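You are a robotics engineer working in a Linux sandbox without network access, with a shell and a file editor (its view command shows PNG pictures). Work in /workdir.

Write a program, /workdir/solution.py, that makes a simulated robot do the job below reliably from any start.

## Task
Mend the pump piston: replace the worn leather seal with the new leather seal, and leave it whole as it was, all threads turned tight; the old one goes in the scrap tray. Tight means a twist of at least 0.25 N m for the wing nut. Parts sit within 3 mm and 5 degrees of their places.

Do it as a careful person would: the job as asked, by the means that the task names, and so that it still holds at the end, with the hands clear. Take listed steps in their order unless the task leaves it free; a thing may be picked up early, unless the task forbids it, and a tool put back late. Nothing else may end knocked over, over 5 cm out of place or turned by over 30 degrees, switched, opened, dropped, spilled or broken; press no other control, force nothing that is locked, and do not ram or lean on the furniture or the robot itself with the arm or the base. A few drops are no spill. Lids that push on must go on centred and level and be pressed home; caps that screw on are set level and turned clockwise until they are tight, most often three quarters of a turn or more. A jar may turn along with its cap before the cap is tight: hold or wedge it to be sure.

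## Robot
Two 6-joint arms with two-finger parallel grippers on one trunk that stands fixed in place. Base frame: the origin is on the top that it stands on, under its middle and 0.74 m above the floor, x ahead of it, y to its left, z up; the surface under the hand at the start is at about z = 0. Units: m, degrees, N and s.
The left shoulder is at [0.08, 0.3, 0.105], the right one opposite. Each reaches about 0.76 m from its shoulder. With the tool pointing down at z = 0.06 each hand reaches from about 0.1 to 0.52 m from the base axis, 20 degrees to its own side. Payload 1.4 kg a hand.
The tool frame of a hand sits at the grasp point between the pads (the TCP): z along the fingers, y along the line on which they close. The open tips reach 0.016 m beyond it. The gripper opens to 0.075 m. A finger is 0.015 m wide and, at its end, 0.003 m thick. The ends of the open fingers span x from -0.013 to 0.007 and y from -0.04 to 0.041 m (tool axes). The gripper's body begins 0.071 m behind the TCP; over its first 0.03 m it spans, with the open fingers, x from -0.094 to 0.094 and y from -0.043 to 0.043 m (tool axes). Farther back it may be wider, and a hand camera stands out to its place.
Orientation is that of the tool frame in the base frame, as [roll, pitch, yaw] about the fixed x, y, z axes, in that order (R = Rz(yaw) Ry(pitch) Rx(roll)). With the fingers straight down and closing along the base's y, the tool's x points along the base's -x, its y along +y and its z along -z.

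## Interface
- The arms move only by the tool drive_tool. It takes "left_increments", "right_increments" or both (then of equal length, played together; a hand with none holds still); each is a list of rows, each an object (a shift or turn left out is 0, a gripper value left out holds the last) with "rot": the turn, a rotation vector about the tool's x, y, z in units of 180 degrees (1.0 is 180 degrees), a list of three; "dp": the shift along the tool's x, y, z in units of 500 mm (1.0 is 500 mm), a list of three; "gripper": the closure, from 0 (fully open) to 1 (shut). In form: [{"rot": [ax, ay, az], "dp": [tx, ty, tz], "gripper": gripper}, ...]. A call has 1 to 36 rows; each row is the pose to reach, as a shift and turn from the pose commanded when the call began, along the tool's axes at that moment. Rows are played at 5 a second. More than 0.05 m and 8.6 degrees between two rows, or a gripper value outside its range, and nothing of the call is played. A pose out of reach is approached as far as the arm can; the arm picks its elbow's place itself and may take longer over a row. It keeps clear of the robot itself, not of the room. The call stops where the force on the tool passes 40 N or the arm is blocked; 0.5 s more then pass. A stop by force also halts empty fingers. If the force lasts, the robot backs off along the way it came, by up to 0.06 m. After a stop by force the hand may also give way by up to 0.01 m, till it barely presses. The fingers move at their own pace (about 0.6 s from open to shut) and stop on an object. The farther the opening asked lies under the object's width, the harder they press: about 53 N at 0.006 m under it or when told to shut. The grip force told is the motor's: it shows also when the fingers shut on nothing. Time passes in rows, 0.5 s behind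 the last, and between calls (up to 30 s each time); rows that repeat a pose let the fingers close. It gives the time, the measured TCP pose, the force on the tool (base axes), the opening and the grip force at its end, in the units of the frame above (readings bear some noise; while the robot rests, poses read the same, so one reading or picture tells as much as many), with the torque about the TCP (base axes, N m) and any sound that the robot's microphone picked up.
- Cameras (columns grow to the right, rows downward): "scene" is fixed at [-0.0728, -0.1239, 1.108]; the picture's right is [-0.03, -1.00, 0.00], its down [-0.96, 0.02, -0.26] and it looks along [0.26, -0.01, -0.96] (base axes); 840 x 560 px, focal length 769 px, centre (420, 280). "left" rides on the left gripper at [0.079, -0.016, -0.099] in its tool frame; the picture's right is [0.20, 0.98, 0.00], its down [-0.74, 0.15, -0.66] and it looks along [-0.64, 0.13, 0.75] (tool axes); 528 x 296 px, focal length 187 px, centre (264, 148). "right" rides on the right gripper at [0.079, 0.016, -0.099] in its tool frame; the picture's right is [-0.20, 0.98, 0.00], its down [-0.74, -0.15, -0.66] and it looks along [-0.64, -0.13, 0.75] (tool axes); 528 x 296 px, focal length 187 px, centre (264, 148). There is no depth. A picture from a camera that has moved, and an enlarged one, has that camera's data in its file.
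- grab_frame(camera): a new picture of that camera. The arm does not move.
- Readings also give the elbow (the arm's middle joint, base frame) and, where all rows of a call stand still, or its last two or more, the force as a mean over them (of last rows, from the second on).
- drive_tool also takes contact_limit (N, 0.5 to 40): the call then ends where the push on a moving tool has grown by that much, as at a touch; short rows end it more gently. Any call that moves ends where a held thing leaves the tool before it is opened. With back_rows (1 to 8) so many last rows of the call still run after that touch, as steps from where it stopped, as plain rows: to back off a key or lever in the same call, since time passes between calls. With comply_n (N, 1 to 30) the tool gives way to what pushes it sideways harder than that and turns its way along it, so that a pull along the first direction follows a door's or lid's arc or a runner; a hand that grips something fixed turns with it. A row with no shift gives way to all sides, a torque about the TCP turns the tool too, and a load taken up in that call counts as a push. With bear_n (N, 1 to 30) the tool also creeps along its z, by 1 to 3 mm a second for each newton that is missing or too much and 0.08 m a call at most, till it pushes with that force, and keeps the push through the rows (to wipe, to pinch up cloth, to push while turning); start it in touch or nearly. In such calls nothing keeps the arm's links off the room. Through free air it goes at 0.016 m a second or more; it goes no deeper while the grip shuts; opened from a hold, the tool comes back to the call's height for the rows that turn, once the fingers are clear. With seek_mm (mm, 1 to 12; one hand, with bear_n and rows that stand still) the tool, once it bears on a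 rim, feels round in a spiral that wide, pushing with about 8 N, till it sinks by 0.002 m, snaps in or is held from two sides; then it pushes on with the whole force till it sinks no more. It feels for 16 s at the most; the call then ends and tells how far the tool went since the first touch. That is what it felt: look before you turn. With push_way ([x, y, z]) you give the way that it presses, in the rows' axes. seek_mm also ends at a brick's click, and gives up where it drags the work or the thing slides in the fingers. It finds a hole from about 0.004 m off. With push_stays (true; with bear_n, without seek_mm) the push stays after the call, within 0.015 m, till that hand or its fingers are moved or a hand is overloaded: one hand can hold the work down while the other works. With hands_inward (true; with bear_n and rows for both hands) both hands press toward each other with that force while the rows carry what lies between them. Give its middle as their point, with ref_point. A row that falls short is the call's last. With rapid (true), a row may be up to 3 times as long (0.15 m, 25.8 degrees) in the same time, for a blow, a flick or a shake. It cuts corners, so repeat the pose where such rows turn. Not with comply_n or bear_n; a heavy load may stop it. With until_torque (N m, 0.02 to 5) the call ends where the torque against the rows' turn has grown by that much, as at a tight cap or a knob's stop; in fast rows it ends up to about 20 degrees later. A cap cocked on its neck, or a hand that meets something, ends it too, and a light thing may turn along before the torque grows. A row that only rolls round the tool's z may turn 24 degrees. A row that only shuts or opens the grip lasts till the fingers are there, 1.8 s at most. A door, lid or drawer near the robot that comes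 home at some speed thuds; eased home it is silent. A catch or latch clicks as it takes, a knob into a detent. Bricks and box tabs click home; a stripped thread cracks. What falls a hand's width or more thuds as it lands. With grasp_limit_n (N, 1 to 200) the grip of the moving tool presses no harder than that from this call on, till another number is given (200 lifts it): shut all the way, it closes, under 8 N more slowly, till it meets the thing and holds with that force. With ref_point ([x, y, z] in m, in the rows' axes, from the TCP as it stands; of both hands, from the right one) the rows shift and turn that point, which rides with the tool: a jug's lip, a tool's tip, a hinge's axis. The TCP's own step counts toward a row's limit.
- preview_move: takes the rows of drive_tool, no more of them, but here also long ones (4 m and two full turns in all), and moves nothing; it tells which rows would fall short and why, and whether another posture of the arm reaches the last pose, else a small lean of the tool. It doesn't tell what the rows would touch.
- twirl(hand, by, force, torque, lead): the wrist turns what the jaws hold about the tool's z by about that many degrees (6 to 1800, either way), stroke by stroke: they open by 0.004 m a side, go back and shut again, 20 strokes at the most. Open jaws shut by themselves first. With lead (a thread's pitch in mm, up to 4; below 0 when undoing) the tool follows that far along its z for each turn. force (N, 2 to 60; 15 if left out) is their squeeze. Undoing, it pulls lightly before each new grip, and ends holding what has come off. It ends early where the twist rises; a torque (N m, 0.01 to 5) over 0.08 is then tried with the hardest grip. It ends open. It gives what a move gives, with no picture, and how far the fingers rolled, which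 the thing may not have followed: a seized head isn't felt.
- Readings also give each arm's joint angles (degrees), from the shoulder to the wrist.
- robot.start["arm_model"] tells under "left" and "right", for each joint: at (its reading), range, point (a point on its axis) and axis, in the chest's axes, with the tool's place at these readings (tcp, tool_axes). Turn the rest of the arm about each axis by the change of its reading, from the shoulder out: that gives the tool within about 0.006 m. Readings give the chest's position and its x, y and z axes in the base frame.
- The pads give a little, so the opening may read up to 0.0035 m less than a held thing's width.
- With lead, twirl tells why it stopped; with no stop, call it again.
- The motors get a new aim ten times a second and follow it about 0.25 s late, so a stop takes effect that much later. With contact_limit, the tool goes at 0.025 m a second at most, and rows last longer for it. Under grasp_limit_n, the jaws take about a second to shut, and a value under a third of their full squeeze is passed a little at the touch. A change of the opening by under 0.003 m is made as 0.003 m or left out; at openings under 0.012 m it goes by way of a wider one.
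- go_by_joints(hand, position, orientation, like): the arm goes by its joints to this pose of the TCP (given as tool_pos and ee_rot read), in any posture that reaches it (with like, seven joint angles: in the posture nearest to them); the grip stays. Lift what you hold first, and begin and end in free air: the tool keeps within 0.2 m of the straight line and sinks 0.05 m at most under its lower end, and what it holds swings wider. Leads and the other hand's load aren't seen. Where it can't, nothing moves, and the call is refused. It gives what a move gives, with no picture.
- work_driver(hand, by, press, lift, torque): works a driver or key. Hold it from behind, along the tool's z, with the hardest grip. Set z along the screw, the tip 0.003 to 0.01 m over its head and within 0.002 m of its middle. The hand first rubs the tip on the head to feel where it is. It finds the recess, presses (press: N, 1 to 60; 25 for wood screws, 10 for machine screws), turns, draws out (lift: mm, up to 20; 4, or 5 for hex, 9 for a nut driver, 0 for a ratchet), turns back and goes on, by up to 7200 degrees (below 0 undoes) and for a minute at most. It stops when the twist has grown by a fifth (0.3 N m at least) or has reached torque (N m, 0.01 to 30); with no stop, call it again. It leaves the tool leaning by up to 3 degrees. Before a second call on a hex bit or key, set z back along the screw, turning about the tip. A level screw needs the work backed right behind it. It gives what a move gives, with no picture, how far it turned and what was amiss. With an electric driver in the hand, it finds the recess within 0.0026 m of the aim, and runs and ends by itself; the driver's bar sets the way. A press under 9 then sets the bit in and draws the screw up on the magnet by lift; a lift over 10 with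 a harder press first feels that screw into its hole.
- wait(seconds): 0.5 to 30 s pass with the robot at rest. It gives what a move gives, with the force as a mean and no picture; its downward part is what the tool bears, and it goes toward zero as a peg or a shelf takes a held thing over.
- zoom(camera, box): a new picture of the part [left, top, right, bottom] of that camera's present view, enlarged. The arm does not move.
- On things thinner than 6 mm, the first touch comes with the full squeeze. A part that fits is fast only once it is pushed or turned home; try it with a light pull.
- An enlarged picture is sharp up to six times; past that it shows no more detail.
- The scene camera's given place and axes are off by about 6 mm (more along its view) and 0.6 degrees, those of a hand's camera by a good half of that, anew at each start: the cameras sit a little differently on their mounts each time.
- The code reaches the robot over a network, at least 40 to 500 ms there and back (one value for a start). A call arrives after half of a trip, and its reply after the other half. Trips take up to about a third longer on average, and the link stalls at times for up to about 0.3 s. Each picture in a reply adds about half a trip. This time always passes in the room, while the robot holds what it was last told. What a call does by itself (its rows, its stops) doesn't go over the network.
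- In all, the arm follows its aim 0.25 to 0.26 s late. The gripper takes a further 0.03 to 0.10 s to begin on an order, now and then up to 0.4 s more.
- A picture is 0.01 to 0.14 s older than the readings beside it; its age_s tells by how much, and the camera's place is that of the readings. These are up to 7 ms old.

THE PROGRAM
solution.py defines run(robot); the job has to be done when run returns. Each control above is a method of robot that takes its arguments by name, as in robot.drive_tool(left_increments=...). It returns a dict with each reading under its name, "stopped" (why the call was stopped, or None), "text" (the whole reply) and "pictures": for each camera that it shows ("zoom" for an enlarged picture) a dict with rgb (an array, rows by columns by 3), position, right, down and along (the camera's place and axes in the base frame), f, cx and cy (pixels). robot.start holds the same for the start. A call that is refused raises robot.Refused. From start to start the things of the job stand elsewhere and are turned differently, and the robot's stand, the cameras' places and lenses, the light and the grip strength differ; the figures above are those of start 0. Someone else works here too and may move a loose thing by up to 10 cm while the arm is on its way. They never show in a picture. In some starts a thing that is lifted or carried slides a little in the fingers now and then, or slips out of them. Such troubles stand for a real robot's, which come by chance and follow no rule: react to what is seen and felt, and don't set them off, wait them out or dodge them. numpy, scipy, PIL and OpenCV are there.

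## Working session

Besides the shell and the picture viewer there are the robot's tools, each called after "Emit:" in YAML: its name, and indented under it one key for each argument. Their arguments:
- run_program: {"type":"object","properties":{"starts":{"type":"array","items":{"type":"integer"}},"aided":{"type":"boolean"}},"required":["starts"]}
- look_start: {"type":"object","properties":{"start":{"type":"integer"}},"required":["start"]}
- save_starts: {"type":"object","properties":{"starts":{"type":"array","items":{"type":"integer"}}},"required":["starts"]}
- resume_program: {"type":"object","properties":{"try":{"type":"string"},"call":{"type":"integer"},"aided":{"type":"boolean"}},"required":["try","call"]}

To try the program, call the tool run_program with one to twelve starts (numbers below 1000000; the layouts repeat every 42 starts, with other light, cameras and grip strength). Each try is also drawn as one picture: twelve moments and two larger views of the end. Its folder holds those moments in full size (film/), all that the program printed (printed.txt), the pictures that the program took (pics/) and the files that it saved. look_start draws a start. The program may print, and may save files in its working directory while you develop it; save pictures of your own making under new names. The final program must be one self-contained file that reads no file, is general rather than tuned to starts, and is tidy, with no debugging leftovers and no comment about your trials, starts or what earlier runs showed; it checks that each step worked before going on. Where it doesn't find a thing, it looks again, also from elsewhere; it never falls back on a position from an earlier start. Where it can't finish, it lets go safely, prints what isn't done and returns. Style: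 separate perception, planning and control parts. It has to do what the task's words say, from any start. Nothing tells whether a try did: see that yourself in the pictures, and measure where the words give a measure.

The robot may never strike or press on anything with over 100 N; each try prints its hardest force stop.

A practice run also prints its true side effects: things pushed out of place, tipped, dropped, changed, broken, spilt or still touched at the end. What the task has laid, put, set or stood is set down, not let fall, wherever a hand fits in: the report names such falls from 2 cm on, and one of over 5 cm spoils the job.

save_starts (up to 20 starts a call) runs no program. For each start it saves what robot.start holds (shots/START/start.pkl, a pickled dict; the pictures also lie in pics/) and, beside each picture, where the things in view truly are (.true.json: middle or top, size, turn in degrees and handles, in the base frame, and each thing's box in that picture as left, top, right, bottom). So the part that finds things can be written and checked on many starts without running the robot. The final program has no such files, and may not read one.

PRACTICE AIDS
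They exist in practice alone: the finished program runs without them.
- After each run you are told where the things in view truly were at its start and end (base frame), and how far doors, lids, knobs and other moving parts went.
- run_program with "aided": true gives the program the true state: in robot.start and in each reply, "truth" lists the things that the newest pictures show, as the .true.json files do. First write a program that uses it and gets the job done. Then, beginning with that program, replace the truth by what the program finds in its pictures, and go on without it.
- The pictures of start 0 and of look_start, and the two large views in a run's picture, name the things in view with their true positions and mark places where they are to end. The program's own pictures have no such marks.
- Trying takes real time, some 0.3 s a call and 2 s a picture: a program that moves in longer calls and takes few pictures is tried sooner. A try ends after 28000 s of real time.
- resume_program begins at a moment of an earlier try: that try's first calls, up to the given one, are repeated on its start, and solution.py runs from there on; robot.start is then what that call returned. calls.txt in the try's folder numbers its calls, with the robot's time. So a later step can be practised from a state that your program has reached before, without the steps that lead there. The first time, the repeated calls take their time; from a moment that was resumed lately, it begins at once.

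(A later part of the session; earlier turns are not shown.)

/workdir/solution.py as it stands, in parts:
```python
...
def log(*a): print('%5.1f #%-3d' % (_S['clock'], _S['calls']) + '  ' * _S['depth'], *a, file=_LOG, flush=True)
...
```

Emit:
run_program:
  starts: [10,8,0,1]

```text
start 10: the program ran to its end; ended at 652 s after 408 calls; force stops 0; side effects: none; picture: runs/015_start10/film.png
truly, at the start (base frame, m): piston body middle [0.31, 0.07, 0.059], turned -90.0 degrees; new leather seal middle [0.335, 0.187, 0.009], turned 5.0 degrees; follower middle [0.31, 0.07, 0.089], turned -90.0 degrees; spacer middle [0.31, 0.07, 0.108], turned -90.0 degrees; wing nut middle [0.31, 0.07, 0.126], turned -90.0 degrees; worn leather seal middle [0.31, 0.07, 0.081], turned -90.0 degrees; scrap tray top [0.34, -0.2, 0.004], turned -90.0 degrees; scrap tray middle [0.34, -0.2, 0.015], turned -90.0 degrees; pump barrel middle [0.64, -0.43, 0.108], turned -90.0 degrees; leaflet middle [0.591, 0.039, 0.133], turned -109.0 degrees; tallow tin middle [0.68, 0.49, 0.023], turned -80.0 degrees; bench oiler middle [0.67, 0.61, 0.086], turned -60.0 degrees
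truly, at the end (base frame, m): piston body middle [0.31, 0.07, 0.059], turned -90.0 degrees; new leather seal middle [0.31, 0.07, 0.081], turned 60.0 degrees; follower middle [0.31, 0.07, 0.089], turned -86.0 degrees; spacer middle [0.31, 0.07, 0.108], turned -89.0 degrees; wing nut middle [0.19, 0.078, 0.012], turned -179.0 degrees; worn leather seal middle [0.342, -0.199, 0.013], turned -126.0 degrees; scrap tray top [0.34, -0.2, 0.004], turned -90.0 degrees; scrap tray middle [0.34, -0.2, 0.015], turned -90.0 degrees; leaflet middle [0.591, 0.039, 0.133], turned -109.0 degrees
Setback: the wing nut is not where it was
Setback: the wing nut is not where it was
Setback: the wing nut is not where it was

start 8: the program ran to its end; ended at 682 s after 406 calls; force stops 0; side effects: pp nut is still touched; picture: runs/015_start8/film.png
truly, at the start (base frame, m): piston body middle [0.31, -0.18, 0.059], turned -90.0 degrees; new leather seal middle [0.489, 0.059, 0.009], turned 88.0 degrees; follower middle [0.31, -0.18, 0.089], turned -90.0 degrees; spacer middle [0.31, -0.18, 0.108], turned -90.0 degrees; wing nut middle [0.31, -0.18, 0.126], turned -90.0 degrees; worn leather seal middle [0.31, -0.18, 0.081], turned -90.0 degrees; scrap tray top [0.34, -0.45, 0.004], turned -90.0 degrees; leaflet middle [0.606, -0.292, 0.133], turned -94.0 degrees; scrap tray middle [0.34, -0.45, 0.015], turned -90.0 degrees; bench oiler middle [0.67, 0.36, 0.086], turned -60.0 degrees; tallow tin middle [0.68, 0.24, 0.023], turned -80.0 degrees
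truly, at the end (base frame, m): piston body middle [0.31, -0.18, 0.059], turned -90.0 degrees; new leather seal middle [0.31, -0.18, 0.08], turned 73.0 degrees; follower middle [0.31, -0.18, 0.089], turned -85.0 degrees; spacer middle [0.31, -0.18, 0.108], turned -89.0 degrees; wing nut middle [0.31, -0.18, 0.126], turned -44.0 degrees; worn leather seal middle [0.34, -0.453, 0.013], turned -53.0 degrees; scrap tray top [0.34, -0.45, 0.004], turned -90.0 degrees; scrap tray middle [0.34, -0.45, 0.015], turned -90.0 degrees; leaflet middle [0.606, -0.292, 0.133], turned -94.0 degrees; filter lid middle [0.163, 0.82, 0.022], turned -90.0 degrees; breakfast tray middle [0.285, 0.845, 0.013], turned -90.0 degrees
Setback: the tray does not show
Setback: the follower does not go onto the rod
Setback: the right arm stopped: stopped in row 4 (right hand): the held thing left the tool; the commanded pose is now the measured one

start 0: the program ran to its end; ended at 222 s after 99 calls; force stops 0; side effects: none; picture: runs/015_start0/film.png
truly, at the start (base frame, m): piston body middle [0.21, -0.18, 0.059], turned -90.0 degrees; new leather seal middle [0.169, -0.045, 0.009], turned 67.0 degrees; follower middle [0.21, -0.18, 0.089], turned -90.0 degrees; spacer middle [0.21, -0.18, 0.108], turned -90.0 degrees; wing nut middle [0.21, -0.18, 0.126], turned -90.0 degrees; worn leather seal middle [0.21, -0.18, 0.081], turned -90.0 degrees; scrap tray top [0.24, -0.45, 0.004], turned -90.0 degrees; leaflet middle [0.456, -0.206, 0.133], turned -103.0 degrees; bench oiler middle [0.57, 0.36, 0.086], turned -60.0 degrees; scrap tray middle [0.24, -0.45, 0.015], turned -90.0 degrees; tallow tin middle [0.58, 0.24, 0.023], turned -80.0 degrees
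truly, at the end (base frame, m): piston body middle [0.21, -0.18, 0.059], turned -90.0 degrees; new leather seal middle [0.169, -0.045, 0.009], turned 67.0 degrees; follower middle [0.21, -0.18, 0.089], turned -90.0 degrees; spacer middle [0.21, -0.18, 0.108], turned -90.0 degrees; wing nut middle [0.269, -0.045, 0.012], turned -67.0 degrees; worn leather seal middle [0.21, -0.18, 0.081], turned -90.0 degrees; scrap tray top [0.24, -0.45, 0.004], turned -90.0 degrees; leaflet middle [0.456, -0.206, 0.133], turned -103.0 degrees; scrap tray middle [0.24, -0.45, 0.015], turned -90.0 degrees
Setback: no hand can take the spacer
Setback: no hand can take the spacer
Setback: no hand can take the spacer

start 1: the program ran to its end; ended at 450 s after 192 calls; force stops 0; side effects: pp worn is still touched; picture: runs/015_start1/film.png
truly, at the start (base frame, m): piston body middle [0.31, 0.07, 0.059], turned -90.0 degrees; new leather seal middle [0.165, 0.14, 0.009], turned 102.0 degrees; follower middle [0.31, 0.07, 0.089], turned -90.0 degrees; spacer middle [0.31, 0.07, 0.108], turned -90.0 degrees; wing nut middle [0.31, 0.07, 0.126], turned -90.0 degrees; worn leather seal middle [0.31, 0.07, 0.081], turned -90.0 degrees; scrap tray top [0.34, -0.2, 0.004], turned -90.0 degrees; scrap tray middle [0.34, -0.2, 0.015], turned -90.0 degrees; pump barrel middle [0.64, -0.43, 0.108], turned -90.0 degrees; leaflet middle [0.591, 0.078, 0.133], turned -77.0 degrees; tallow tin middle [0.68, 0.49, 0.023], turned -80.0 degrees; bench oiler middle [0.67, 0.61, 0.086], turned -60.0 degrees
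truly, at the end (base frame, m): piston body middle [0.31, 0.07, 0.059], turned -90.0 degrees; new leather seal middle [0.165, 0.14, 0.009], turned 102.0 degrees; follower middle [0.186, -0.043, 0.013], turned -116.0 degrees; wing nut middle [0.191, 0.035, 0.012], turned 24.0 degrees; worn leather seal middle [0.315, -0.155, 0.069], turned -125.0 degrees; scrap tray top [0.34, -0.201, 0.004], turned -90.0 degrees; scrap tray middle [0.34, -0.201, 0.015], turned -90.0 degrees; leaflet middle [0.591, 0.078, 0.133], turned -77.0 degrees; pump barrel middle [0.64, -0.43, 0.108], turned -90.0 degrees
Setback: something is in the way of the worn seal
Setback: the left hand has no room for the worn seal
Setback: the tray does not show
```

```bash
cd /workdir && for s in 10 8 0 1; do grep "end; real" runs/015_start$s/log.txt; done; ls -la --time-style=full-iso runs/015_start*/solution.py | cut -c40-; cat > dev/lg.sh <<'E'
#!/bin/bash
# lg.sh run from-pattern [n] : compact log
sed -n "/$2/,\$p" /workdir/runs/$1/log.txt | grep -v "match stack\|trim True\|sup 0\.[0-3].* seen 1.00\| stow$\|set_gap" | sed 's/ q \[[^]]*\]//; s/  */ /g; s/\[ /[/g; s/ \]/]/g; s/\. / /g; s/\.\]/]/g' | cut -c1-${4:-150} | head -${3:-100}
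E
chmod +x dev/lg.sh; dev/lg.sh 015_start8 "scrap worn" 230
```

```text
651.6 #408 end; real 1035 cpu 53
681.4 #406 end; real 1107 cpu 54
222.1 #99  end; real 367 cpu 25
448.5 #192 end; real 716 cpu 38
28 11:19:11.371615432 +0000 runs/015_start0/solution.py
28 11:19:12.387133198 +0000 runs/015_start1/solution.py
28 11:19:09.241785129 +0000 runs/015_start10/solution.py
28 11:19:13.395507430 +0000 runs/015_start8/solution.py
249.2 #124 scrap worn seal
249.2 #124 choose worn seal .
249.2 #124 -> (right 0.000)
249.2 #124 take worn seal 0.000
254.0 #125 glide r n3 err [0.3 1.3 0.9] at [314 -175 148] F[0 -1 0] Tz 0.02 gap 74.7/0
254.0 #125 close_on worn seal [312.9 -176.5 71.9] 0.454 [1 0 19.7]
256.2 #126 glide r n5 err [-2.1 0.4 1.2] at [312 -176 95] F[-4 -1 -1] Tz 0.00 gap 74.7/0
260.3 #129 shut F[-0 1 0] Tz -0.01 gap 59.9/13
262.7 #130 glide r n6 err [1.1 1.3 0.7] at [315 -175 156] F[-0 -1 0] Tz -0.04 gap 59.9/13
262.7 #131 match seal pic 131 sup 0.71 seen 1.00 at [312.8 -176.8 136] d [-1.5 -0.8 0.3 -1.1 1.9 0]
262.7 #131 see_held True grip [3.1 -0.1 19.6] tilt 1.9 at [312.8 -176.8 136]
266.9 #132 glide r n12 err [1.7 -1.9 1.9] at [335 -454 103] F[-1 1 0] Tz 0.02 gap 59.9/13
266.9 #132 see_on_table scrap tray
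266.9 #133 match tray pic 133 sup 0.42 seen 0.70 at [341.2 -451.7 -1.8] d [3.9 -4.9 -1.8 -0 0 2.8]
266.9 #133 match tray pic 133 sup 0.30 seen 0.68 at [359.4 -413.5 -0.7] d [12.2 -16.7 -0.7 0 -0 1.5]
266.9 #133 match tray pic 133 sup 0.41 seen 0.63 at [355.6 -462.2 -4.1] d [-11.7 24.6 -4.1 0 -0 -0.8]
266.9 #133 -> False
266.9 #133 SETBACK in scrap the tray does not show
266.9 #133 recover
266.9 #133 retreat
269.0 #134 park right
269.0 #135 match seal pic 135 sup 0.72 seen 1.00 at [332.5 -452.8 83.2] d [0.1 -0.1 -0.1 -0.1 -0.1 0]
269.0 #135 see_held True grip [3 -0.1 19.7] tilt 1.0 at [332.5 -452.8 83.2]
269.0 #135 set_down St[273 -316 0]
272.2 #136 glide r n6 err [-2.2 0.6 -2.3] at [273 -316 48] F[3 -1 -0] Tz 0.01 gap 59.9/14
272.2 #137 match seal pic 137 sup 0.71 seen 1.00 at [270.2 -315.8 27.8] d [-0 -0 0 -0.2 0.1 0]
272.2 #137 see_held True grip [3.1 -0.1 19.6] tilt 1.0 at [270.2 -315.8 27.8]
274.7 #138 glide r n4 err [-2.2 0.1 2.3] at [273 -316 20] F[2 0 5] Tz 0.00 gap 59.9/13
274.7 #138 let_go
278.0 #140 glide r n5 err [1.2 -0.5 -1.1] at [273 -316 74] F[1 0 0] Tz 0.00 gap 74.7/0
278.0 #140 see_on_table worn seal
278.0 #141 match seal pic 141 sup 0.75 seen 1.00 at [270.5 -317 0.3] d [5.2 -0.6 0.3 -0.2 0 0]
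278.0 #141 -> True
278.0 #141 find scrap tray
281.1 #142 glide r n6 err [1.4 -2.5 2.2] at [322 -447 141] F[-1 2 -1] Tz -0.02 gap 74.7/0
281.1 #142 see_on_table scrap tray
281.1 #143 match tray pic 143 sup 0.90 seen 1.00 at [344.4 -449.9 -1.8] d [-2.9 6.9 -1.8 0.1 -0.2 1.1]
281.1 #143 match tray pic 143 sup 0.65 seen 1.00 at [345.6 -434.4 -3.3] d [-11.7 -27.7 -3.3 0 0.1 1]
281.1 #143 match tray pic 143 sup 0.46 seen 1.00 at [335.1 -460 -2.2] d [-12.2 46.8 -2.2 -0 -0 1]
281.1 #143 -> True
281.1 #143 scrap worn seal
281.1 #143 choose worn seal .
281.1 #143 -> (right 0.000)
281.1 #143 take worn seal 0.000
287.5 #144 glide r n8 err [-2 0.4 -0.3] at [269 -317 75] F[-2 -0 -1] Tz 0.08 gap 74.7/0
287.5 #144 see_on_table worn seal
287.5 #145 match seal pic 145 sup 0.76 seen 1.00 at [270.8 -315.9 -0.1] d [0.3 -4 -0.1 -0.3 0.1 -0]
287.5 #145 -> True
287.5 #145 close_on worn seal [270.8 -315.9 -0.1] -1.128 [1 0 19.7]
290.3 #146 glide r n5 err [0.3 0.2 0.7] at [271 -317 22] F[-2 -1 2] Tz -0.02 gap 74.7/0
293.3 #148 shut F[0 -0 0] Tz -0.01 gap 59.6/12
295.1 #149 glide r n3 err [-0.3 0 -1.4] at [271 -317 47] F[-0 0 -2] Tz 0.00 gap 59.6/12
295.1 #150 match seal pic 150 sup 0.73 seen 0.99 at [270.4 -316 28.4] d [-0 -0.2 -0.1 -0.5 0.4 0]
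295.1 #150 see_held True grip [1 -0.1 18.7] tilt 0.6 at [270.4 -316 28.4]
298.3 #151 glide r n8 err [-0.2 0.1 1.8] at [350 -455 101] F[-1 2 -1] Tz -0.08 gap 59.6/12
298.3 #151 see_on_table scrap tray
298.3 #152 match tray pic 152 sup 0.95 seen 0.68 at [343.8 -450.1 -0.7] d [9.3 -0.2 -0.7 0.3 -0.1 0.7]
298.3 #152 match tray pic 152 sup 0.30 seen 0.68 at [361.7 -420.9 -0.1] d [7.3 -21 -0.1 0 0 0.3]
298.3 #152 match tray pic 152 sup 0.52 seen 0.68 at [357.3 -458.7 0.9] d [-7.1 31.2 0.9 0 0 0.6]
298.3 #152 -> True
298.3 #152 set_down St[344 -450 3]
301.9 #153 glide r n4 err [-0.4 0.6 -2.9] at [344 -449 59] F[2 -2 -1] Tz -0.01 gap 59.6/12
301.9 #154 match seal pic 154 sup 0.72 seen 0.99 at [343.1 -449.4 40.4] d [0.1 -0 -0.1 0 -0 0]
301.9 #154 see_held True grip [0.9 -0.1 18.8] tilt 0.5 at [343.1 -449.4 40.4]
304.5 #155 glide r n5 err [0.3 -0.1 3.7] at [345 -450 23] F[2 -2 3] Tz 0.04 gap 59.6/12
304.5 #155 let_go
307.9 #157 glide r n5 err [0.5 -0.6 -2.7] at [346 -450 76] F[4 -2 1] Tz 0.04 gap 74.7/0
307.9 #158 fit new seal
307.9 #158 choose new seal .
307.9 #158 -> (right 0.506)
307.9 #158 take new seal 0.506
315.1 #159 glide r n15 err [-1.9 7 2.7] at [471 59 72] F[-3 -1 -2] Tz 0.02 gap 74.7/0
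315.1 #159 see_on_table new seal
315.1 #160 match seal pic 160 sup 0.85 seen 1.00 at [489.4 65.1 3.2] d [-1.8 8.1 3.2 0.5 -0.4 -0]
315.1 #160 match seal pic 160 sup 0.43 seen 1.00 at [492.9 67.7 1.2] d [-18.2 -9.3 1.2 -1 0.2 0]
315.1 #160 -> True
315.1 #160 close_on new seal [489.4 65.1 3.2] 0.706 [6.3 0 20.6]
318.0 #161 glide r n5 err [-0.3 -0.2 4.5] at [486 62 31] F[2 1 2] Tz 0.04 gap 74.7/0
326.8 #168 shut F[0 -0 -1] Tz 0.02 gap 58.8/11
328.6 #169 glide r n3 err [-1.5 -1 -4.9] at [484 62 48] F[-2 -1 -1] Tz 0.03 gap 58.8/10
328.6 #170 match seal pic 170 sup 0.76 seen 0.97 at [487.3 64.3 28.3] d [-0.1 0.1 0 0.6 -0.4 -0]
328.6 #170 see_held True grip [5.5 0.1 19] tilt 0.2 at [487.3 64.3 28.3]
328.6 #170 put_on_rod
328.6 #170 start_on_rod 0.454 0.005
335.5 #171 glide r n15 err [-2.1 -0.9 -1.5] at [307 -179 153] F[-0 -0 -0] Tz -0.06 gap 58.8/11
335.5 #171 line_up 0.454
335.5 #172 match seal pic 172 sup 0.71 seen 0.97 at [310.7 -177.5 133.2] d [0.2 0 -0.1 0.1 0 -0]
335.5 #172 see_held True grip [5.4 0.1 19.2] tilt 0.6 at [310.7 -177.5 133.2]
337.5 #173 glide r n1 err [-1.2 -0.8 -1.6] at [308 -179 149] F[-1 1 -1] Tz 0.01 gap 58.8/11
342.2 #178 match seal pic 178 sup 0.72 seen 0.97 at [313.3 -176.2 129.8] d [0 0 -0 -0 0 0]
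342.2 #178 see_held True grip [5.4 0.1 19.2] tilt 0.2 at [313.3 -176.2 129.8]
342.2 #178 -> [313.3 -176.5 0.2]
344.4 #179 glide r n2 err [-0.5 0.5 -3.9] at [310 -177 136] F[1 1 0] Tz 0.02 gap 58.8/11
344.4 #180 match seal pic 180 sup 0.75 seen 0.97 at [312.7 -175.8 116.6] d [-0.7 -0.2 0.2 -0.5 1.9 -0]
344.4 #180 see_held True grip [5.9 0.3 18.8] tilt 5.1 at [312.7 -175.8 116.6]
344.4 #180 -> [312.8 -176 0.4]
347.9 #181 glide r n8 err [-0.2 -0.4 2.6] at [308 -178 92] F[-0 -0 2] Tz -0.03 gap 58.8/11
347.9 #181 let_go
351.3 #183 glide r n5 err [1.4 -0.1 0.9] at [284 -190 140] F[-0 -0 -1] Tz -0.04 gap 74.7/0
351.3 #184 match seal pic 184 sup 0.89 seen 0.92 at [311.8 -176.6 73] d [-1 -0.8 1 -0 0 -0]
351.3 #184 fit follower
351.3 #184 choose follower .
351.3 #184 -> (right 0.140)
351.3 #184 take follower 0.140
356.7 #185 glide r n13 err [-1.9 -0.6 -3.8] at [422 -221 76] F[-5 -1 -3] Tz 0.00 gap 38.9/0
356.7 #185 see_on_table follower
356.7 #186 match follower pic 186 sup 0.91 seen 1.00 at [431.2 -217 -3.1] d [-5.1 -0.2 -3.1 -0.1 -0.3 -0]
356.7 #186 match follower pic 186 sup 0.91 seen 1.00 at [431.2 -217 -3.1] d [19.9 -5.2 -3.1 -0.1 -0.3 0]
356.7 #186 -> True
356.7 #186 close_on follower [431.2 -217 -3.1] 0.482 [3.4 0 28.3]
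359.6 #187 glide r n5 err [-1.3 -0.2 -0.1] at [429 -217 27] F[2 0 1] Tz -0.04 gap 38.9/0
365.4 #191 shut F[0 0 0] Tz -0.01 gap 23.7/34
367.1 #192 glide r n3 err [0.4 0.4 -8.2] at [431 -218 47] F[2 2 -3] Tz -0.05 gap 23.7/35
367.1 #193 match follower pic 193 sup 0.91 seen 0.82 at [431.9 -218 19.8] d [0.6 -0.6 1.1 0 -0.5 -0]
367.1 #193 see_held True grip [3 -0.8 26.8] tilt 0.6 at [431.9 -218 19.8]
367.1 #193 put_on_rod
367.1 #193 start_on_rod 0.454 0.005
370.7 #194 glide r n9 err [-2 0.1 -5.2] at [310 -176 157] F[1 2 -1] Tz -0.05 gap 23.7/34
370.7 #194 line_up 0.454
370.7 #195 match follower pic 195 sup 0.90 seen 0.82 at [310.2 -176.7 129.4] d [0.1 0 -0.3 -0 0.3 -0]
370.7 #195 see_held True grip [2.9 -0.8 27.1] tilt 2.0 at [310.2 -176.7 129.4]
372.9 #196 glide r n1 err [1.4 0.6 -2.7] at [313 -176 156] F[3 1 -1] Tz 0.03 gap 23.7/34
381.1 #204 match follower pic 204 sup 0.90 seen 0.81 at [312.6 -177 130.4] d [-0 0 -0 0.1 0 0]
381.1 #204 see_held True grip [2.9 -0.7 27.1] tilt 0.6 at [312.6 -177 130.4]
381.1 #204 -> [312.3 -176.6 -0.4]
383.3 #205 glide r n2 err [0.9 0.9 -1.9] at [315 -174 145] F[-0 -0 -1] Tz 0.04 gap 23.7/34
383.3 #206 match follower pic 206 sup 0.89 seen 0.82 at [314.4 -175.6 118.1] d [0.1 -0 0.1 0.2 -0.2 -0]
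383.3 #206 see_held True grip [2.9 -0.8 27] tilt 2.7 at [314.4 -175.6 118.1]
385.3 #207 glide r n1 err [1.8 0.9 -0.5] at [316 -174 153] F[-3 -2 -3] Tz -0.02 gap 23.7/35
385.3 #207 line_up 0.454
385.3 #208 match follower pic 208 sup 0.89 seen 0.82 at [316.1 -174.7 125.7] d [0 0 -0 -0.1 -0 0]
385.3 #208 see_held True grip [2.9 -0.8 27] tilt 2.5 at [316.1 -174.7 125.7]
387.2 #209 glide r n1 err [0.3 -0.2 -2.3] at [312 -176 155] F[1 1 -0] Tz 0.00 gap 23.7/35
389.6 #212 match follower pic 212 sup 0.90 seen 0.82 at [312.3 -176.3 129.9] d [-0 -0 0 0 -0 0]
389.6 #212 see_held True grip [2.9 -0.8 27] tilt 0.4 at [312.3 -176.3 129.9]
391.3 #214 match follower pic 214 sup 0.90 seen 0.81 at [312.4 -176.7 129.6] d [-0 0 -0 -0 0.1 -0]
391.3 #214 see_held True grip [2.9 -0.7 27] tilt 0.4 at [312.4 -176.7 129.6]
391.3 #214 -> [312.7 -176.9 -0.4]
393.5 #215 glide r n2 err [0.5 0.5 -0.5] at [314 -175 147] F[-1 0 -1] Tz -0.01 gap 23.7/35
393.5 #216 match follower pic 216 sup 0.91 seen 0.81 at [314 -175.7 119.5] d [0.1 0.1 -0 0.2 -0.2 -0]
393.5 #216 see_held True grip [2.8 -0.8 27] tilt 2.0 at [314 -175.7 119.5]
395.4 #217 glide r n1 err [0.6 0.8 -2.1] at [314 -174 153] F[-1 -1 -2] Tz 0.01 gap 23.7/35
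395.4 #217 line_up 0.454
395.4 #218 match follower pic 218 sup 0.90 seen 0.82 at [314.6 -175 125.5] d [0 -0 -0 -0.1 -0.1 0]
395.4 #218 see_held True grip [2.7 -0.8 27.1] tilt 1.7 at [314.6 -175 125.5]
397.4 #219 glide r n1 err [0.7 0.8 -2.4] at [312 -175 156] F[2 0 -1] Tz 0.02 gap 23.7/35
402.2 #224 match follower pic 224 sup 0.90 seen 0.81 at [312 -176.6 129.9] d [-0.1 0 0.1 0 0.1 -0]
402.2 #224 see_held True grip [2.8 -0.7 27] tilt 0.3 at [312 -176.6 129.9]
408.8 #230 match follower pic 230 sup 0.89 seen 0.82 at [313.3 -177.7 129.5] d [0 -0 -0 -0.1 0 0]
408.8 #230 see_held True grip [2.8 -0.8 27] tilt 0.7 at [313.3 -177.7 129.5]
412.9 #234 match follower pic 234 sup 0.89 seen 0.82 at [312.6 -176.6 129.3] d [0 -0 0 0 -0 0]
412.9 #234 see_held True grip [2.8 -0.8 27] tilt 0.4 at [312.6 -176.6 129.3]
415.8 #237 match follower pic 237 sup 0.89 seen 0.81 at [312.8 -177.1 129.3] d [0.1 0.1 -0 0.2 -0 0]
415.8 #237 see_held True grip [2.7 -0.7 27] tilt 0.5 at [312.8 -177.1 129.3]
415.8 #237 -> [312.6 -176.8 -0.6]
418.0 #238 glide r n2 err [0.8 0.5 -1.2] at [315 -175 146] F[-0 0 -2] Tz 0.01 gap 23.7/34
418.0 #239 match follower pic 239 sup 0.91 seen 0.81 at [314.4 -176.1 118.7] d [-0 0 0.1 0.1 -0.2 -0]
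418.0 #239 see_held True grip [2.7 -0.7 26.9] tilt 2.3 at [314.4 -176.1 118.7]
420.0 #240 glide r n1 err [1.1 0.6 -0.4] at [316 -175 153] F[-4 -2 -3] Tz -0.01 gap 23.7/35
420.0 #240 line_up 0.454
420.0 #241 match follower pic 241 sup 0.91 seen 0.81 at [315.5 -175.6 126.3] d [0.1 -0 -0 -0.1 -0.2 -0]
420.0 #241 see_held True grip [2.7 -0.8 27] tilt 2.0 at [315.5 -175.6 126.3]
422.0 #242 glide r n1 err [0.5 0.4 -0.8] at [312 -176 157] F[0 -0 -2] Tz -0.03 gap 23.7/35
423.2 #244 match follower pic 244 sup 0.90 seen 0.82 at [312.2 -176.7 129.7] d [0 -0 -0 -0 0 0]
423.2 #244 see_held True grip [2.7 -0.8 27] tilt 0.5 at [312.2 -176.7 129.7]
427.3 #248 match follower pic 248 sup 0.89 seen 0.81 at [312.7 -177.1 129.6] d [-0 0 0 0.1 0 0]
427.3 #248 see_held True grip [2.7 -0.7 27] tilt 0.7 at [312.7 -177.1 129.6]
430.3 #251 match follower pic 251 sup 0.90 seen 0.81 at [312.3 -176.5 129.6] d [0 -0 -0 -0.1 0 0]
430.3 #251 see_held True grip [2.7 -0.8 27] tilt 0.5 at [312.3 -176.5 129.6]
430.3 #251 -> [312.5 -176.6 -0.2]
432.5 #252 glide r n2 err [0.6 0.7 -1.8] at [314 -174 146] F[-0 -1 -1] Tz 0.01 gap 23.7/35
432.5 #253 match follower pic 253 sup 0.90 seen 0.81 at [313.8 -175.4 118.4] d [0.1 0.1 0 0.2 -0.2 -0]
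432.5 #253 see_held True grip [2.5 -0.8 27] tilt 2.4 at [313.8 -175.4 118.4]
434.4 #254 glide r n1 err [0.5 0.1 -1.2] at [314 -174 152] F[-0 -0 -2] Tz 0.04 gap 23.7/35
434.4 #254 SETBACK in start_on_rod the follower does not go onto the rod
434.4 #254 recover
434.4 #254 retreat
436.9 #256 glide r n1 err [1.2 0.3 -1.1] at [316 -174 161] F[-2 -2 -4] Tz 0.00 gap 23.7/35
436.9 #256 park right
436.9 #257 match follower pic 257 sup 0.89 seen 0.81 at [315.4 -175.2 134.1] d [-0.1 0 0.2 0.1 -0.2 0]
436.9 #257 see_held True grip [2.6 -0.7 26.8] tilt 1.8 at [315.4 -175.2 134.1]
436.9 #257 set_down St[433 -216 0]
440.2 #258 glide r n4 err [0.8 0.3 -2.8] at [433 -216 54] F[0 0 -2] Tz 0.00 gap 23.7/34
440.2 #259 match follower pic 259 sup 0.92 seen 0.83 at [430.7 -217.7 28.3] d [-2.8 -1.5 1.1 -4.6 8 -0]
440.2 #259 see_held True grip [5.6 -0.8 25.4] tilt 9.4 at [430.7 -217.7 28.3]
442.7 #260 glide r n4 err [-2.9 0.2 0.9] at [428 -216 24] F[0 0 -0] Tz 0.06 gap 23.7/34
442.7 #260 let_go
446.0 #262 glide r n5 err [1.1 0.3 -0.4] at [417 -223 77] F[0 0 0] Tz 0.02 gap 37.7/0
446.0 #262 see_on_table follower
446.0 #263 match follower pic 263 sup 0.90 seen 1.00 at [429.9 -217.8 -2.8] d [-4.7 -1.4 -2.8 -0.1 -0.3 0]
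446.0 #263 match follower pic 263 sup 0.90 seen 1.00 at [429.9 -217.8 -2.8] d [20.3 -6.4 -2.8 -0.1 -0.3 -0]
446.0 #263 -> True
446.0 #263 fit follower
446.0 #263 choose follower .
446.0 #263 -> (right 0.140)
446.0 #263 take follower 0.140
448.9 #264 glide r n2 err [0.8 -1.2 2.2] at [423 -223 82] F[-6 -2 -2] Tz 0.05 gap 37.7/0
448.9 #264 see_on_table follower
448.9 #265 match follower pic 265 sup 0.93 seen 1.00 at [429.4 -216.4 -3.7] d [-5.4 1.5 -3.7 -0.2 -0.2 -0]
448.9 #265 -> True
448.9 #265 close_on follower [429.4 -216.4 -3.7] 0.480 [3.4 0 28.3]
451.7 #266 glide r n5 err [-1.3 -1.3 1.7] at [428 -218 28] F[-3 -1 0] Tz 0.03 gap 37.7/0
457.1 #270 shut F[0 0 0] Tz -0.01 gap 23.7/37
458.8 #271 glide r n3 err [0.8 -0.1 -4.3] at [430 -217 50] F[1 1 -2] Tz 0.00 gap 23.7/37
458.8 #272 match follower pic 272 sup 0.88 seen 0.81 at [430.2 -217.7 23.8] d [0 -0.9 1.8 0.5 -0.2 0]
458.8 #272 see_held True grip [3.4 -0.8 25.6] tilt 0.5 at [430.2 -217.7 23.8]
458.8 #272 put_on_rod
458.8 #272 start_on_rod 0.454 0.005
462.0 #273 glide r n7 err [-1.9 -0.9 -4.5] at [311 -177 156] F[1 0 -1] Tz 0.01 gap 23.7/36
462.0 #273 line_up 0.454
462.0 #274 match follower pic 274 sup 0.87 seen 0.82 at [310.3 -177.7 130.2] d [0.1 0 -0.2 0 0.3 -0]
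462.0 #274 see_held True grip [3.4 -0.8 25.8] tilt 1.8 at [310.3 -177.7 130.2]
463.9 #275 glide r n1 err [1.2 -0 0.3] at [313 -176 157] F[2 1 1] Tz 0.03 gap 23.7/37
473.3 #283 trim False err [-0.2 -0.1 0.4]
473.3 #284 match follower pic 284 sup 0.90 seen 0.81 at [312.3 -176.4 130.2] d [0 0 -0 -0.1 -0.1 -0]
473.3 #284 see_held True grip [3.4 -0.8 25.8] tilt 0.8 at [312.3 -176.4 130.2]
477.4 #288 match follower pic 288 sup 0.89 seen 0.81 at [313.1 -177.6 129.6] d [-0 0 0 0.1 -0 0]
477.4 #288 see_held True grip [3.4 -0.8 25.8] tilt 0.7 at [313.1 -177.6 129.6]
477.4 #288 -> [312.9 -177.4 -0.3]
479.6 #289 glide r n2 err [0.6 0.6 -0.8] at [315 -176 145] F[1 0 0] Tz 0.00 gap 23.7/37
479.6 #290 match follower pic 290 sup 0.86 seen 0.82 at [314.6 -176.6 119.3] d [0 -0 0 0.1 -0.1 -0]
479.6 #290 see_held True grip [3.4 -0.8 25.8] tilt 2.5 at [314.6 -176.6 119.3]
479.6 #290 -> [312.7 -177.3 -0.4]
483.0 #291 glide r n8 err [1.7 0.9 0.9] at [314 -176 100] F[2 0 1] Tz 0.00 gap 23.7/37
483.0 #291 let_go
486.3 #293 glide r n5 err [0.9 1.2 2.6] at [308 -178 157] F[-2 -1 -1] Tz 0.03 gap 37.7/0
486.3 #294 match follower pic 294 sup 0.83 seen 0.62 at [313.6 -176.1 74.2] d [1 0.5 -1.1 0 0.3 -0]
486.3 #294 fit spacer
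486.3 #294 choose spacer .
486.3 #294 -> (right 0.140)
```

```bash
cd /workdir && dev/lg.sh 015_start8 "fit spacer" 400 | grep -v "match \(spacer\|nut\)" | awk 'NR>12 && (NR<95 || NR>125)' 
```

```text
498.5 #301 put_on_rod
498.5 #301 start_on_rod 0.454 0.005
501.9 #302 glide r n8 err [1.5 -0.8 -0.7] at [314 -177 154] F[1 0 1] Tz 0.07 gap 33.3/38
501.9 #302 line_up 0.454
501.9 #303 see_held True grip [2.2 -0.1 19.7] tilt 0.5 at [314.2 -177.5 134.3]
503.8 #304 glide r n1 err [-0.5 -0.8 0] at [312 -177 151] F[0 0 1] Tz 0.00 gap 33.3/37
507.4 #308 see_held True grip [2.1 -0.2 19.8] tilt 0.2 at [313 -176.7 129.5]
509.1 #310 see_held True grip [2.2 -0.2 19.7] tilt 0.2 at [312.9 -177.3 129.7]
509.1 #310 -> [312.8 -176.9 -0.2]
511.3 #311 glide r n2 err [-0.8 0 0.4] at [313 -176 140] F[-1 0 -1] Tz 0.00 gap 33.3/37
511.3 #312 see_held True grip [2.5 -0.1 19.3] tilt 2.6 at [312.7 -176.8 120.9]
511.3 #312 -> [312.7 -176.9 -0.1]
514.0 #313 glide r n4 err [-0.7 -0.2 2.8] at [312 -177 122] F[-2 -2 0] Tz -0.02 gap 33.3/37
514.0 #313 let_go
517.4 #315 glide r n5 err [-0.4 -0.2 2.8] at [304 -180 179] F[-3 -0 -1] Tz 0.02 gap 54.4/0
517.4 #316 start_nut
517.4 #316 take wing nut 0.175
520.6 #317 glide r n6 err [0.1 0.7 -1.2] at [287 -46 77] F[0 -1 -0] Tz -0.01 gap 70.3/0
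520.6 #317 see_on_table wing nut
520.6 #318 -> True
520.6 #318 close_on wing nut [293.8 -38.1 1.2] 0.842 [3 0 22.5]
523.9 #319 glide r n5 err [-0.2 -0.6 2.7] at [293 -39 29] F[0 0 2] Tz 0.02 gap 70.3/0
528.0 #322 shut F[1 0 -1] Tz 0.01 gap 48.5/39
529.8 #323 glide r n3 err [1.3 0.8 0.6] at [294 -38 55] F[1 1 1] Tz 0.02 gap 48.5/39
529.8 #324 see_held True grip [3.7 -0.2 21.7] tilt 0.4 at [294 -37.7 32.6]
529.8 #324 start
529.8 #324 start_on_rod 0.978 0.004
533.3 #325 glide r n8 err [0.6 -1.4 -2.1] at [313 -178 155] F[1 -0 -2] Tz 0.03 gap 48.5/39
533.3 #325 line_up 0.978
533.3 #326 see_held True grip [3.5 -0.1 22.1] tilt 0.9 at [313.4 -177.6 132.5]
535.4 #327 glide r n1 err [0.6 -1.2 -0.4] at [313 -178 153] F[0 -1 -1] Tz 0.04 gap 48.5/39
540.2 #332 see_held True grip [3.6 -0.1 21.9] tilt 0.7 at [312.5 -176.7 129.9]
543.3 #335 see_held True grip [3.5 -0.2 22.1] tilt 0.3 at [313.1 -177.4 129.7]
543.3 #335 -> [313.2 -177.1 -0.4]
545.9 #336 glide r n2 err [-1.3 0.4 1.8] at [313 -177 145] F[0 0 2] Tz -0.01 gap 48.5/33
545.9 #337 see_held True grip [3.2 -0.4 22.1] tilt 0.6 at [313 -176.3 122.6]
545.9 #337 -> [313.1 -177.1 -0.7]
552.0 #338 glide r n20 err [0.1 0.5 3.4] at [313 -176 144] F[1 -2 1] Tz 0.15 gap 48.5/34
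552.0 #338 let_go
555.0 #340 glide r n3 err [1.3 0.4 2.7] at [310 -171 182] F[1 -0 2] Tz 0.01 gap 70.3/0
555.0 #340 tighten
555.0 #340 screw_down
555.0 #340 approach
559.0 #341 glide r n13 err [2.6 -0.2 1.9] at [306 -181 206] F[2 0 2] Tz -0.05 gap 75.1/0
561.2 #342 glide r n5 err [-0.8 -2.1 2.6] at [311 -179 152] F[-1 -2 -1] Tz 0.02 gap 75.1/0
561.2 #343 look foot [312.2 -176.2 -0.7] height 122.88 yaw 91.5 hand 0.3
564.3 #344 glide r n5 err [0.7 -1.5 0.6] at [313 -179 145] F[2 2 2] Tz -0.08 gap 75.1/0
564.3 #345 look foot [312.9 -176.8 -0.3] height 123.95 yaw 91.2 hand 90.6
566.9 #346 shut F[2 0 2] Tz -0.04 gap 48.5/38
569.9 #347 glide r n9 err [-0.4 1.2 -2.2] at [312 -175 144] F[-2 -2 -2] Tz 0.07 gap 48.5/38
574.1 #349 glide r n9 err [-1.9 -1.8 1.1] at [311 -179 147] F[-2 -0 -0] Tz -0.06 gap 74.7/0
574.1 #350 look foot [313 -176.7 -1.1] height 122.63 yaw 91.9 hand 91.0
577.6 #352 shut F[3 1 1] Tz -0.06 gap 48.5/37
580.7 #353 glide r n9 err [-0.4 1 -0.3] at [312 -175 144] F[0 0 1] Tz 0.08 gap 48.5/37
584.8 #355 glide r n9 err [-0.8 -1.4 0.9] at [313 -179 144] F[-2 0 -1] Tz -0.09 gap 75.1/0
584.8 #356 look foot [313 -176.9 -1.1] height 122.66 yaw 93.1 hand 91.5
587.2 #357 shut F[-2 -0 -0] Tz -0.01 gap 48.5/38
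590.2 #358 glide r n9 err [-0.6 1.2 -0.7] at [312 -175 144] F[-1 0 -2] Tz 0.10 gap 48.5/38
594.4 #360 glide r n9 err [0.1 0.1 3.1] at [313 -178 147] F[-1 -0 2] Tz -0.07 gap 75.1/0
594.4 #361 look foot [313.4 -177 -0.4] height 120.96 yaw 93.6 hand 92.2
596.7 #362 shut F[2 1 1] Tz -0.03 gap 48.5/36
600.1 #363 glide r n9 err [-0.3 1 1.8] at [313 -175 145] F[1 1 1] Tz 0.11 gap 48.5/37
604.3 #365 glide r n9 err [-0.9 0.2 2.2] at [313 -178 145] F[-1 -1 -0] Tz -0.08 gap 75.1/0
604.3 #366 look foot [313.2 -176.7 -0.6] height 120.12 yaw 93.1 hand 91.7
606.7 #367 shut F[2 1 2] Tz -0.04 gap 48.5/37
609.7 #368 glide r n9 err [-0.3 0.7 1.6] at [312 -175 144] F[1 -1 0] Tz 0.15 gap 48.5/38
613.8 #370 glide r n9 err [-0.6 -0.9 2.9] at [313 -178 144] F[0 -0 1] Tz -0.13 gap 75.1/0
613.8 #371 look foot [313 -176.4 -1] height 119.53 yaw 93.0 hand 92.0
618.0 #373 shut F[1 2 2] Tz -0.07 gap 48.5/35
621.0 #374 glide r n9 err [-0.6 0.9 -1.3] at [312 -175 140] F[-2 -0 -2] Tz 0.12 gap 48.5/34
625.2 #376 glide r n9 err [-0 -0.8 1.9] at [313 -178 142] F[-2 1 0] Tz -0.10 gap 74.7/0
625.2 #377 look foot [313.6 -177.2 -1.2] height 118.80 yaw 92.3 hand 91.7
627.6 #378 shut F[-1 -0 0] Tz -0.03 gap 48.5/38
630.5 #379 glide r n9 err [-0.6 1 1.2] at [312 -175 142] F[-0 -0 -0] Tz 0.11 gap 48.5/39
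634.7 #381 glide r n9 err [-0.9 -0.4 3.3] at [313 -178 143] F[-2 0 0] Tz -0.06 gap 75.1/0
634.7 #382 look foot [313.7 -177.4 -0.5] height 117.83 yaw 92.5 hand 91.5
637.1 #383 shut F[0 -0 1] Tz -0.04 gap 48.5/38
640.1 #384 glide r n9 err [-0.4 1.3 1.7] at [313 -175 142] F[2 -0 3] Tz 0.10 gap 48.5/38
644.3 #386 glide r n9 err [-0.3 -0.7 2.4] at [314 -179 142] F[-1 0 -0] Tz -0.08 gap 75.1/0
644.3 #387 look foot [313.4 -177.5 -0.7] height 117.02 yaw 92.5 hand 91.7
646.6 #388 shut F[3 1 3] Tz 0.03 gap 48.5/39
650.0 #389 glide r n9 err [-0.5 1.9 1.6] at [312 -175 141] F[2 1 2] Tz 0.14 gap 48.5/40
```

```bash
cd /workdir && tail -32 runs/015_start8/log.txt | grep -v "match stack" | cut -c1-200; echo; dev/lg.sh 015_start10 " start_nut" 30
```

```text
650.0 #389     glide r n9 err [-0.5  1.9  1.6] q [ 0.4 -0.  -0.4 -0.  -0.1 -1.4] at [ 312. -175.  141.] F[2. 1. 2.] Tz 0.14 gap 48.5/40
651.2 #390     set_gap F[1. 1. 1.] Tz -0.04 gap 74.7/0
654.2 #391     glide r n9 err [-0.6 -0.8  3.1] q [-0.1 -0.5 -0.2  0.2 -0.   0.7] at [ 313. -179.  141.] F[-2. -0. -2.] Tz -0.09 gap 74.7/0
654.2 #392       match nut pic 392 sup 0.80 seen 1.00 at [ 313.3 -177.5  117. ] d [-0.  -0.5  1.2  0.1  0.2  0.5]
654.2 #392     look foot [ 313.3 -177.    -0.5] height 117.51 yaw 93.0 hand 91.8
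654.2 #392     trim True err [-0.6 -1.3  1.6]
656.6 #393     shut F[-3. -0. -0.] Tz 0.00 gap 48.5/39
659.6 #394     glide r n9 err [-0.5  1.7  0.8] q [ 0.1  0.3 -0.5  0.2 -0.4 -1.5] at [ 312. -175.  140.] F[3. 2. 3.] Tz 0.13 gap 48.5/39
660.8 #395     set_gap F[1. 2. 2.] Tz -0.04 gap 75.1/0
663.8 #396     glide r n9 err [ 0.  -1.   1.6] q [-0.1 -0.4 -0.  -0.   0.1  0.4] at [ 314. -179.  141.] F[-3. -0.  0.] Tz -0.05 gap 75.1/0
663.8 #397       match nut pic 397 sup 0.83 seen 1.00 at [ 313.2 -178.   116.2] d [ 0.  -0.7  0.1 -0.4  0.5  0.5]
663.8 #397     look foot [ 313.2 -177.3   -0.7] height 116.86 yaw 93.2 hand 92.2
663.8 #397     trim True err [ 0.1 -0.8  1.7]
666.2 #398     shut F[1. 0. 2.] Tz -0.03 gap 48.5/38
669.4 #399     glide r n9 err [-0.5  1.7  0.7] q [ 0.2 -0.1 -0.1 -0.2 -0.3 -1.2] at [ 312. -175.  140.] F[-1.  0.  0.] Tz 0.08 gap 48.5/38
671.0 #400     set_gap F[-0.  1.  0.] Tz -0.01 gap 75.1/0
674.0 #401     glide r n9 err [-0.6 -0.7  3. ] q [-0.1 -0.6 -0.1  0.   0.   0.6] at [ 313. -179.  141.] F[-2. -2. -2.] Tz -0.10 gap 75.1/0
674.0 #402       match nut pic 402 sup 0.76 seen 1.00 at [ 313.2 -178.   116.1] d [ 0.1 -1.1  0.6 -0.4  0.3  0.3]
674.0 #402     look foot [ 313.1 -176.9   -0.6] height 116.69 yaw 92.7 hand 91.7
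674.0 #402     trim True err [-0.6 -1.1  2.3]
676.4 #403     shut F[-0.  2.  1.] Tz -0.03 gap 48.5/37
678.5 #404       !! drive_tool  stopped in row 6 (right hand): the torque grew by the amount asked; the commanded pose is now the measured one
678.5 #404     glide r n9 err [-1.4 -0.3  1.4] q [  3.1  -0.7   0.7 -10.3  -9.9 -86.7] at [ 311. -176.  140.] F[-1.  3.  0.] Tz -0.52 gap 47.7/30
678.5 #404     wrench
681.4 #406       !! drive_tool  stopped in row 4 (right hand): the held thing left the tool; the commanded pose is now the measured one
681.4 #406     SETBACK in wrench the right arm stopped: stopped in row 4 (right hand): the held thing left the tool; the commanded pose is now the measured one
681.4 #406 end; real 1107 cpu 54
681.4 #406 left errors [0. 0. 0. 0. 0. 0. 0. 0. 0. 0. 0. 0. 0. 0. 0.] lead [0.3  0.78 1.2  1.03 1.15 1.   0.4  0.85 0.58 1.15 1.15 1.  ] break [1.7 1.7 1.7 1.7 1.7 1.7]
681.4 #406 right errors [ 0.78 -0.17  0.05  1.23  1.19 -1.23  0.88  0.34 -1.05 -0.23 -0.13 -0.93 -0.48  0.9  -0.2 ] lead [0.39 1.61 1.54 1.32 1.36 1.6  0.64 0.88 0.66 1.36 1.45 0.99] break [1.55 1.74 

627.1 #389 start_nut
627.1 #389 take wing nut 0.175
630.2 #390 glide l n7 err [-0.7 -0.1 -1.3] at [191 89 75] F[0 -1 -0] Tz 0.01 gap 69.8/0
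630.2 #390 see_on_table wing nut
630.2 #391 match nut pic 391 sup 0.70 seen 1.00 at [191 78.1 1.4] d [-2.9 5.4 1.4 -0.1 0 1.1]
630.2 #392 match nut pic 392 sup 0.22 seen 0.73 at [344.1 126.6 -0] d [0.2 3.9 -0 -0 0 0]
630.2 #392 match nut pic 392 sup 0.23 seen 0.92 at [292.2 130.6 0.3] d [0.3 3.9 0.3 -0 -0 1]
630.2 #392 -> False
630.2 #392 SETBACK in take the wing nut is not where it was
630.2 #392 recover
630.2 #392 retreat
636.0 #395 glide l n5 err [-0.5 -1.1 -0.1] at [190 98 129] F[-0 -0 -0] Tz 0.03 gap 74.8/0
636.0 #395 find wing nut
638.1 #396 glide l n5 err [0.2 -1.4 -0.9] at [185 91 145] F[-1 0 -2] Tz -0.07 gap 74.8/0
638.1 #396 see_on_table wing nut
638.1 #397 match nut pic 397 sup 0.79 seen 1.00 at [192.1 79.5 0.9] d [-1.8 2.8 0.9 -0.2 0 1.4]
638.1 #397 -> True
638.1 #397 start_nut
638.1 #397 take wing nut 0.175
641.1 #398 glide l n5 err [0.1 0.6 1.2] at [192 91 79] F[1 -1 1] Tz 0.02 gap 69.8/0
641.1 #398 see_on_table wing nut
641.1 #399 match nut pic 399 sup 0.69 seen 1.00 at [190.8 77.9 1.7] d [-3.2 4.4 1.7 -0.2 0 1.1]
641.1 #400 match nut pic 400 sup 0.21 seen 0.70 at [344.7 126.2 -0.5] d [0.6 2.7 -0.5 -0 0.1 -0.6]
641.1 #400 match nut pic 400 sup 0.22 seen 0.92 at [290.3 132.1 0.6] d [-1.8 8.6 0.6 0 0 -4.8]
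641.1 #400 -> False
641.1 #400 SETBACK in take the wing nut is not where it was
641.1 #400 recover
641.1 #400 retreat
646.6 #403 glide l n5 err [-0 -0.5 0.9] at [192 100 134] F[-1 -0 -1] Tz -0.04 gap 74.8/0
646.6 #403 find wing nut
```

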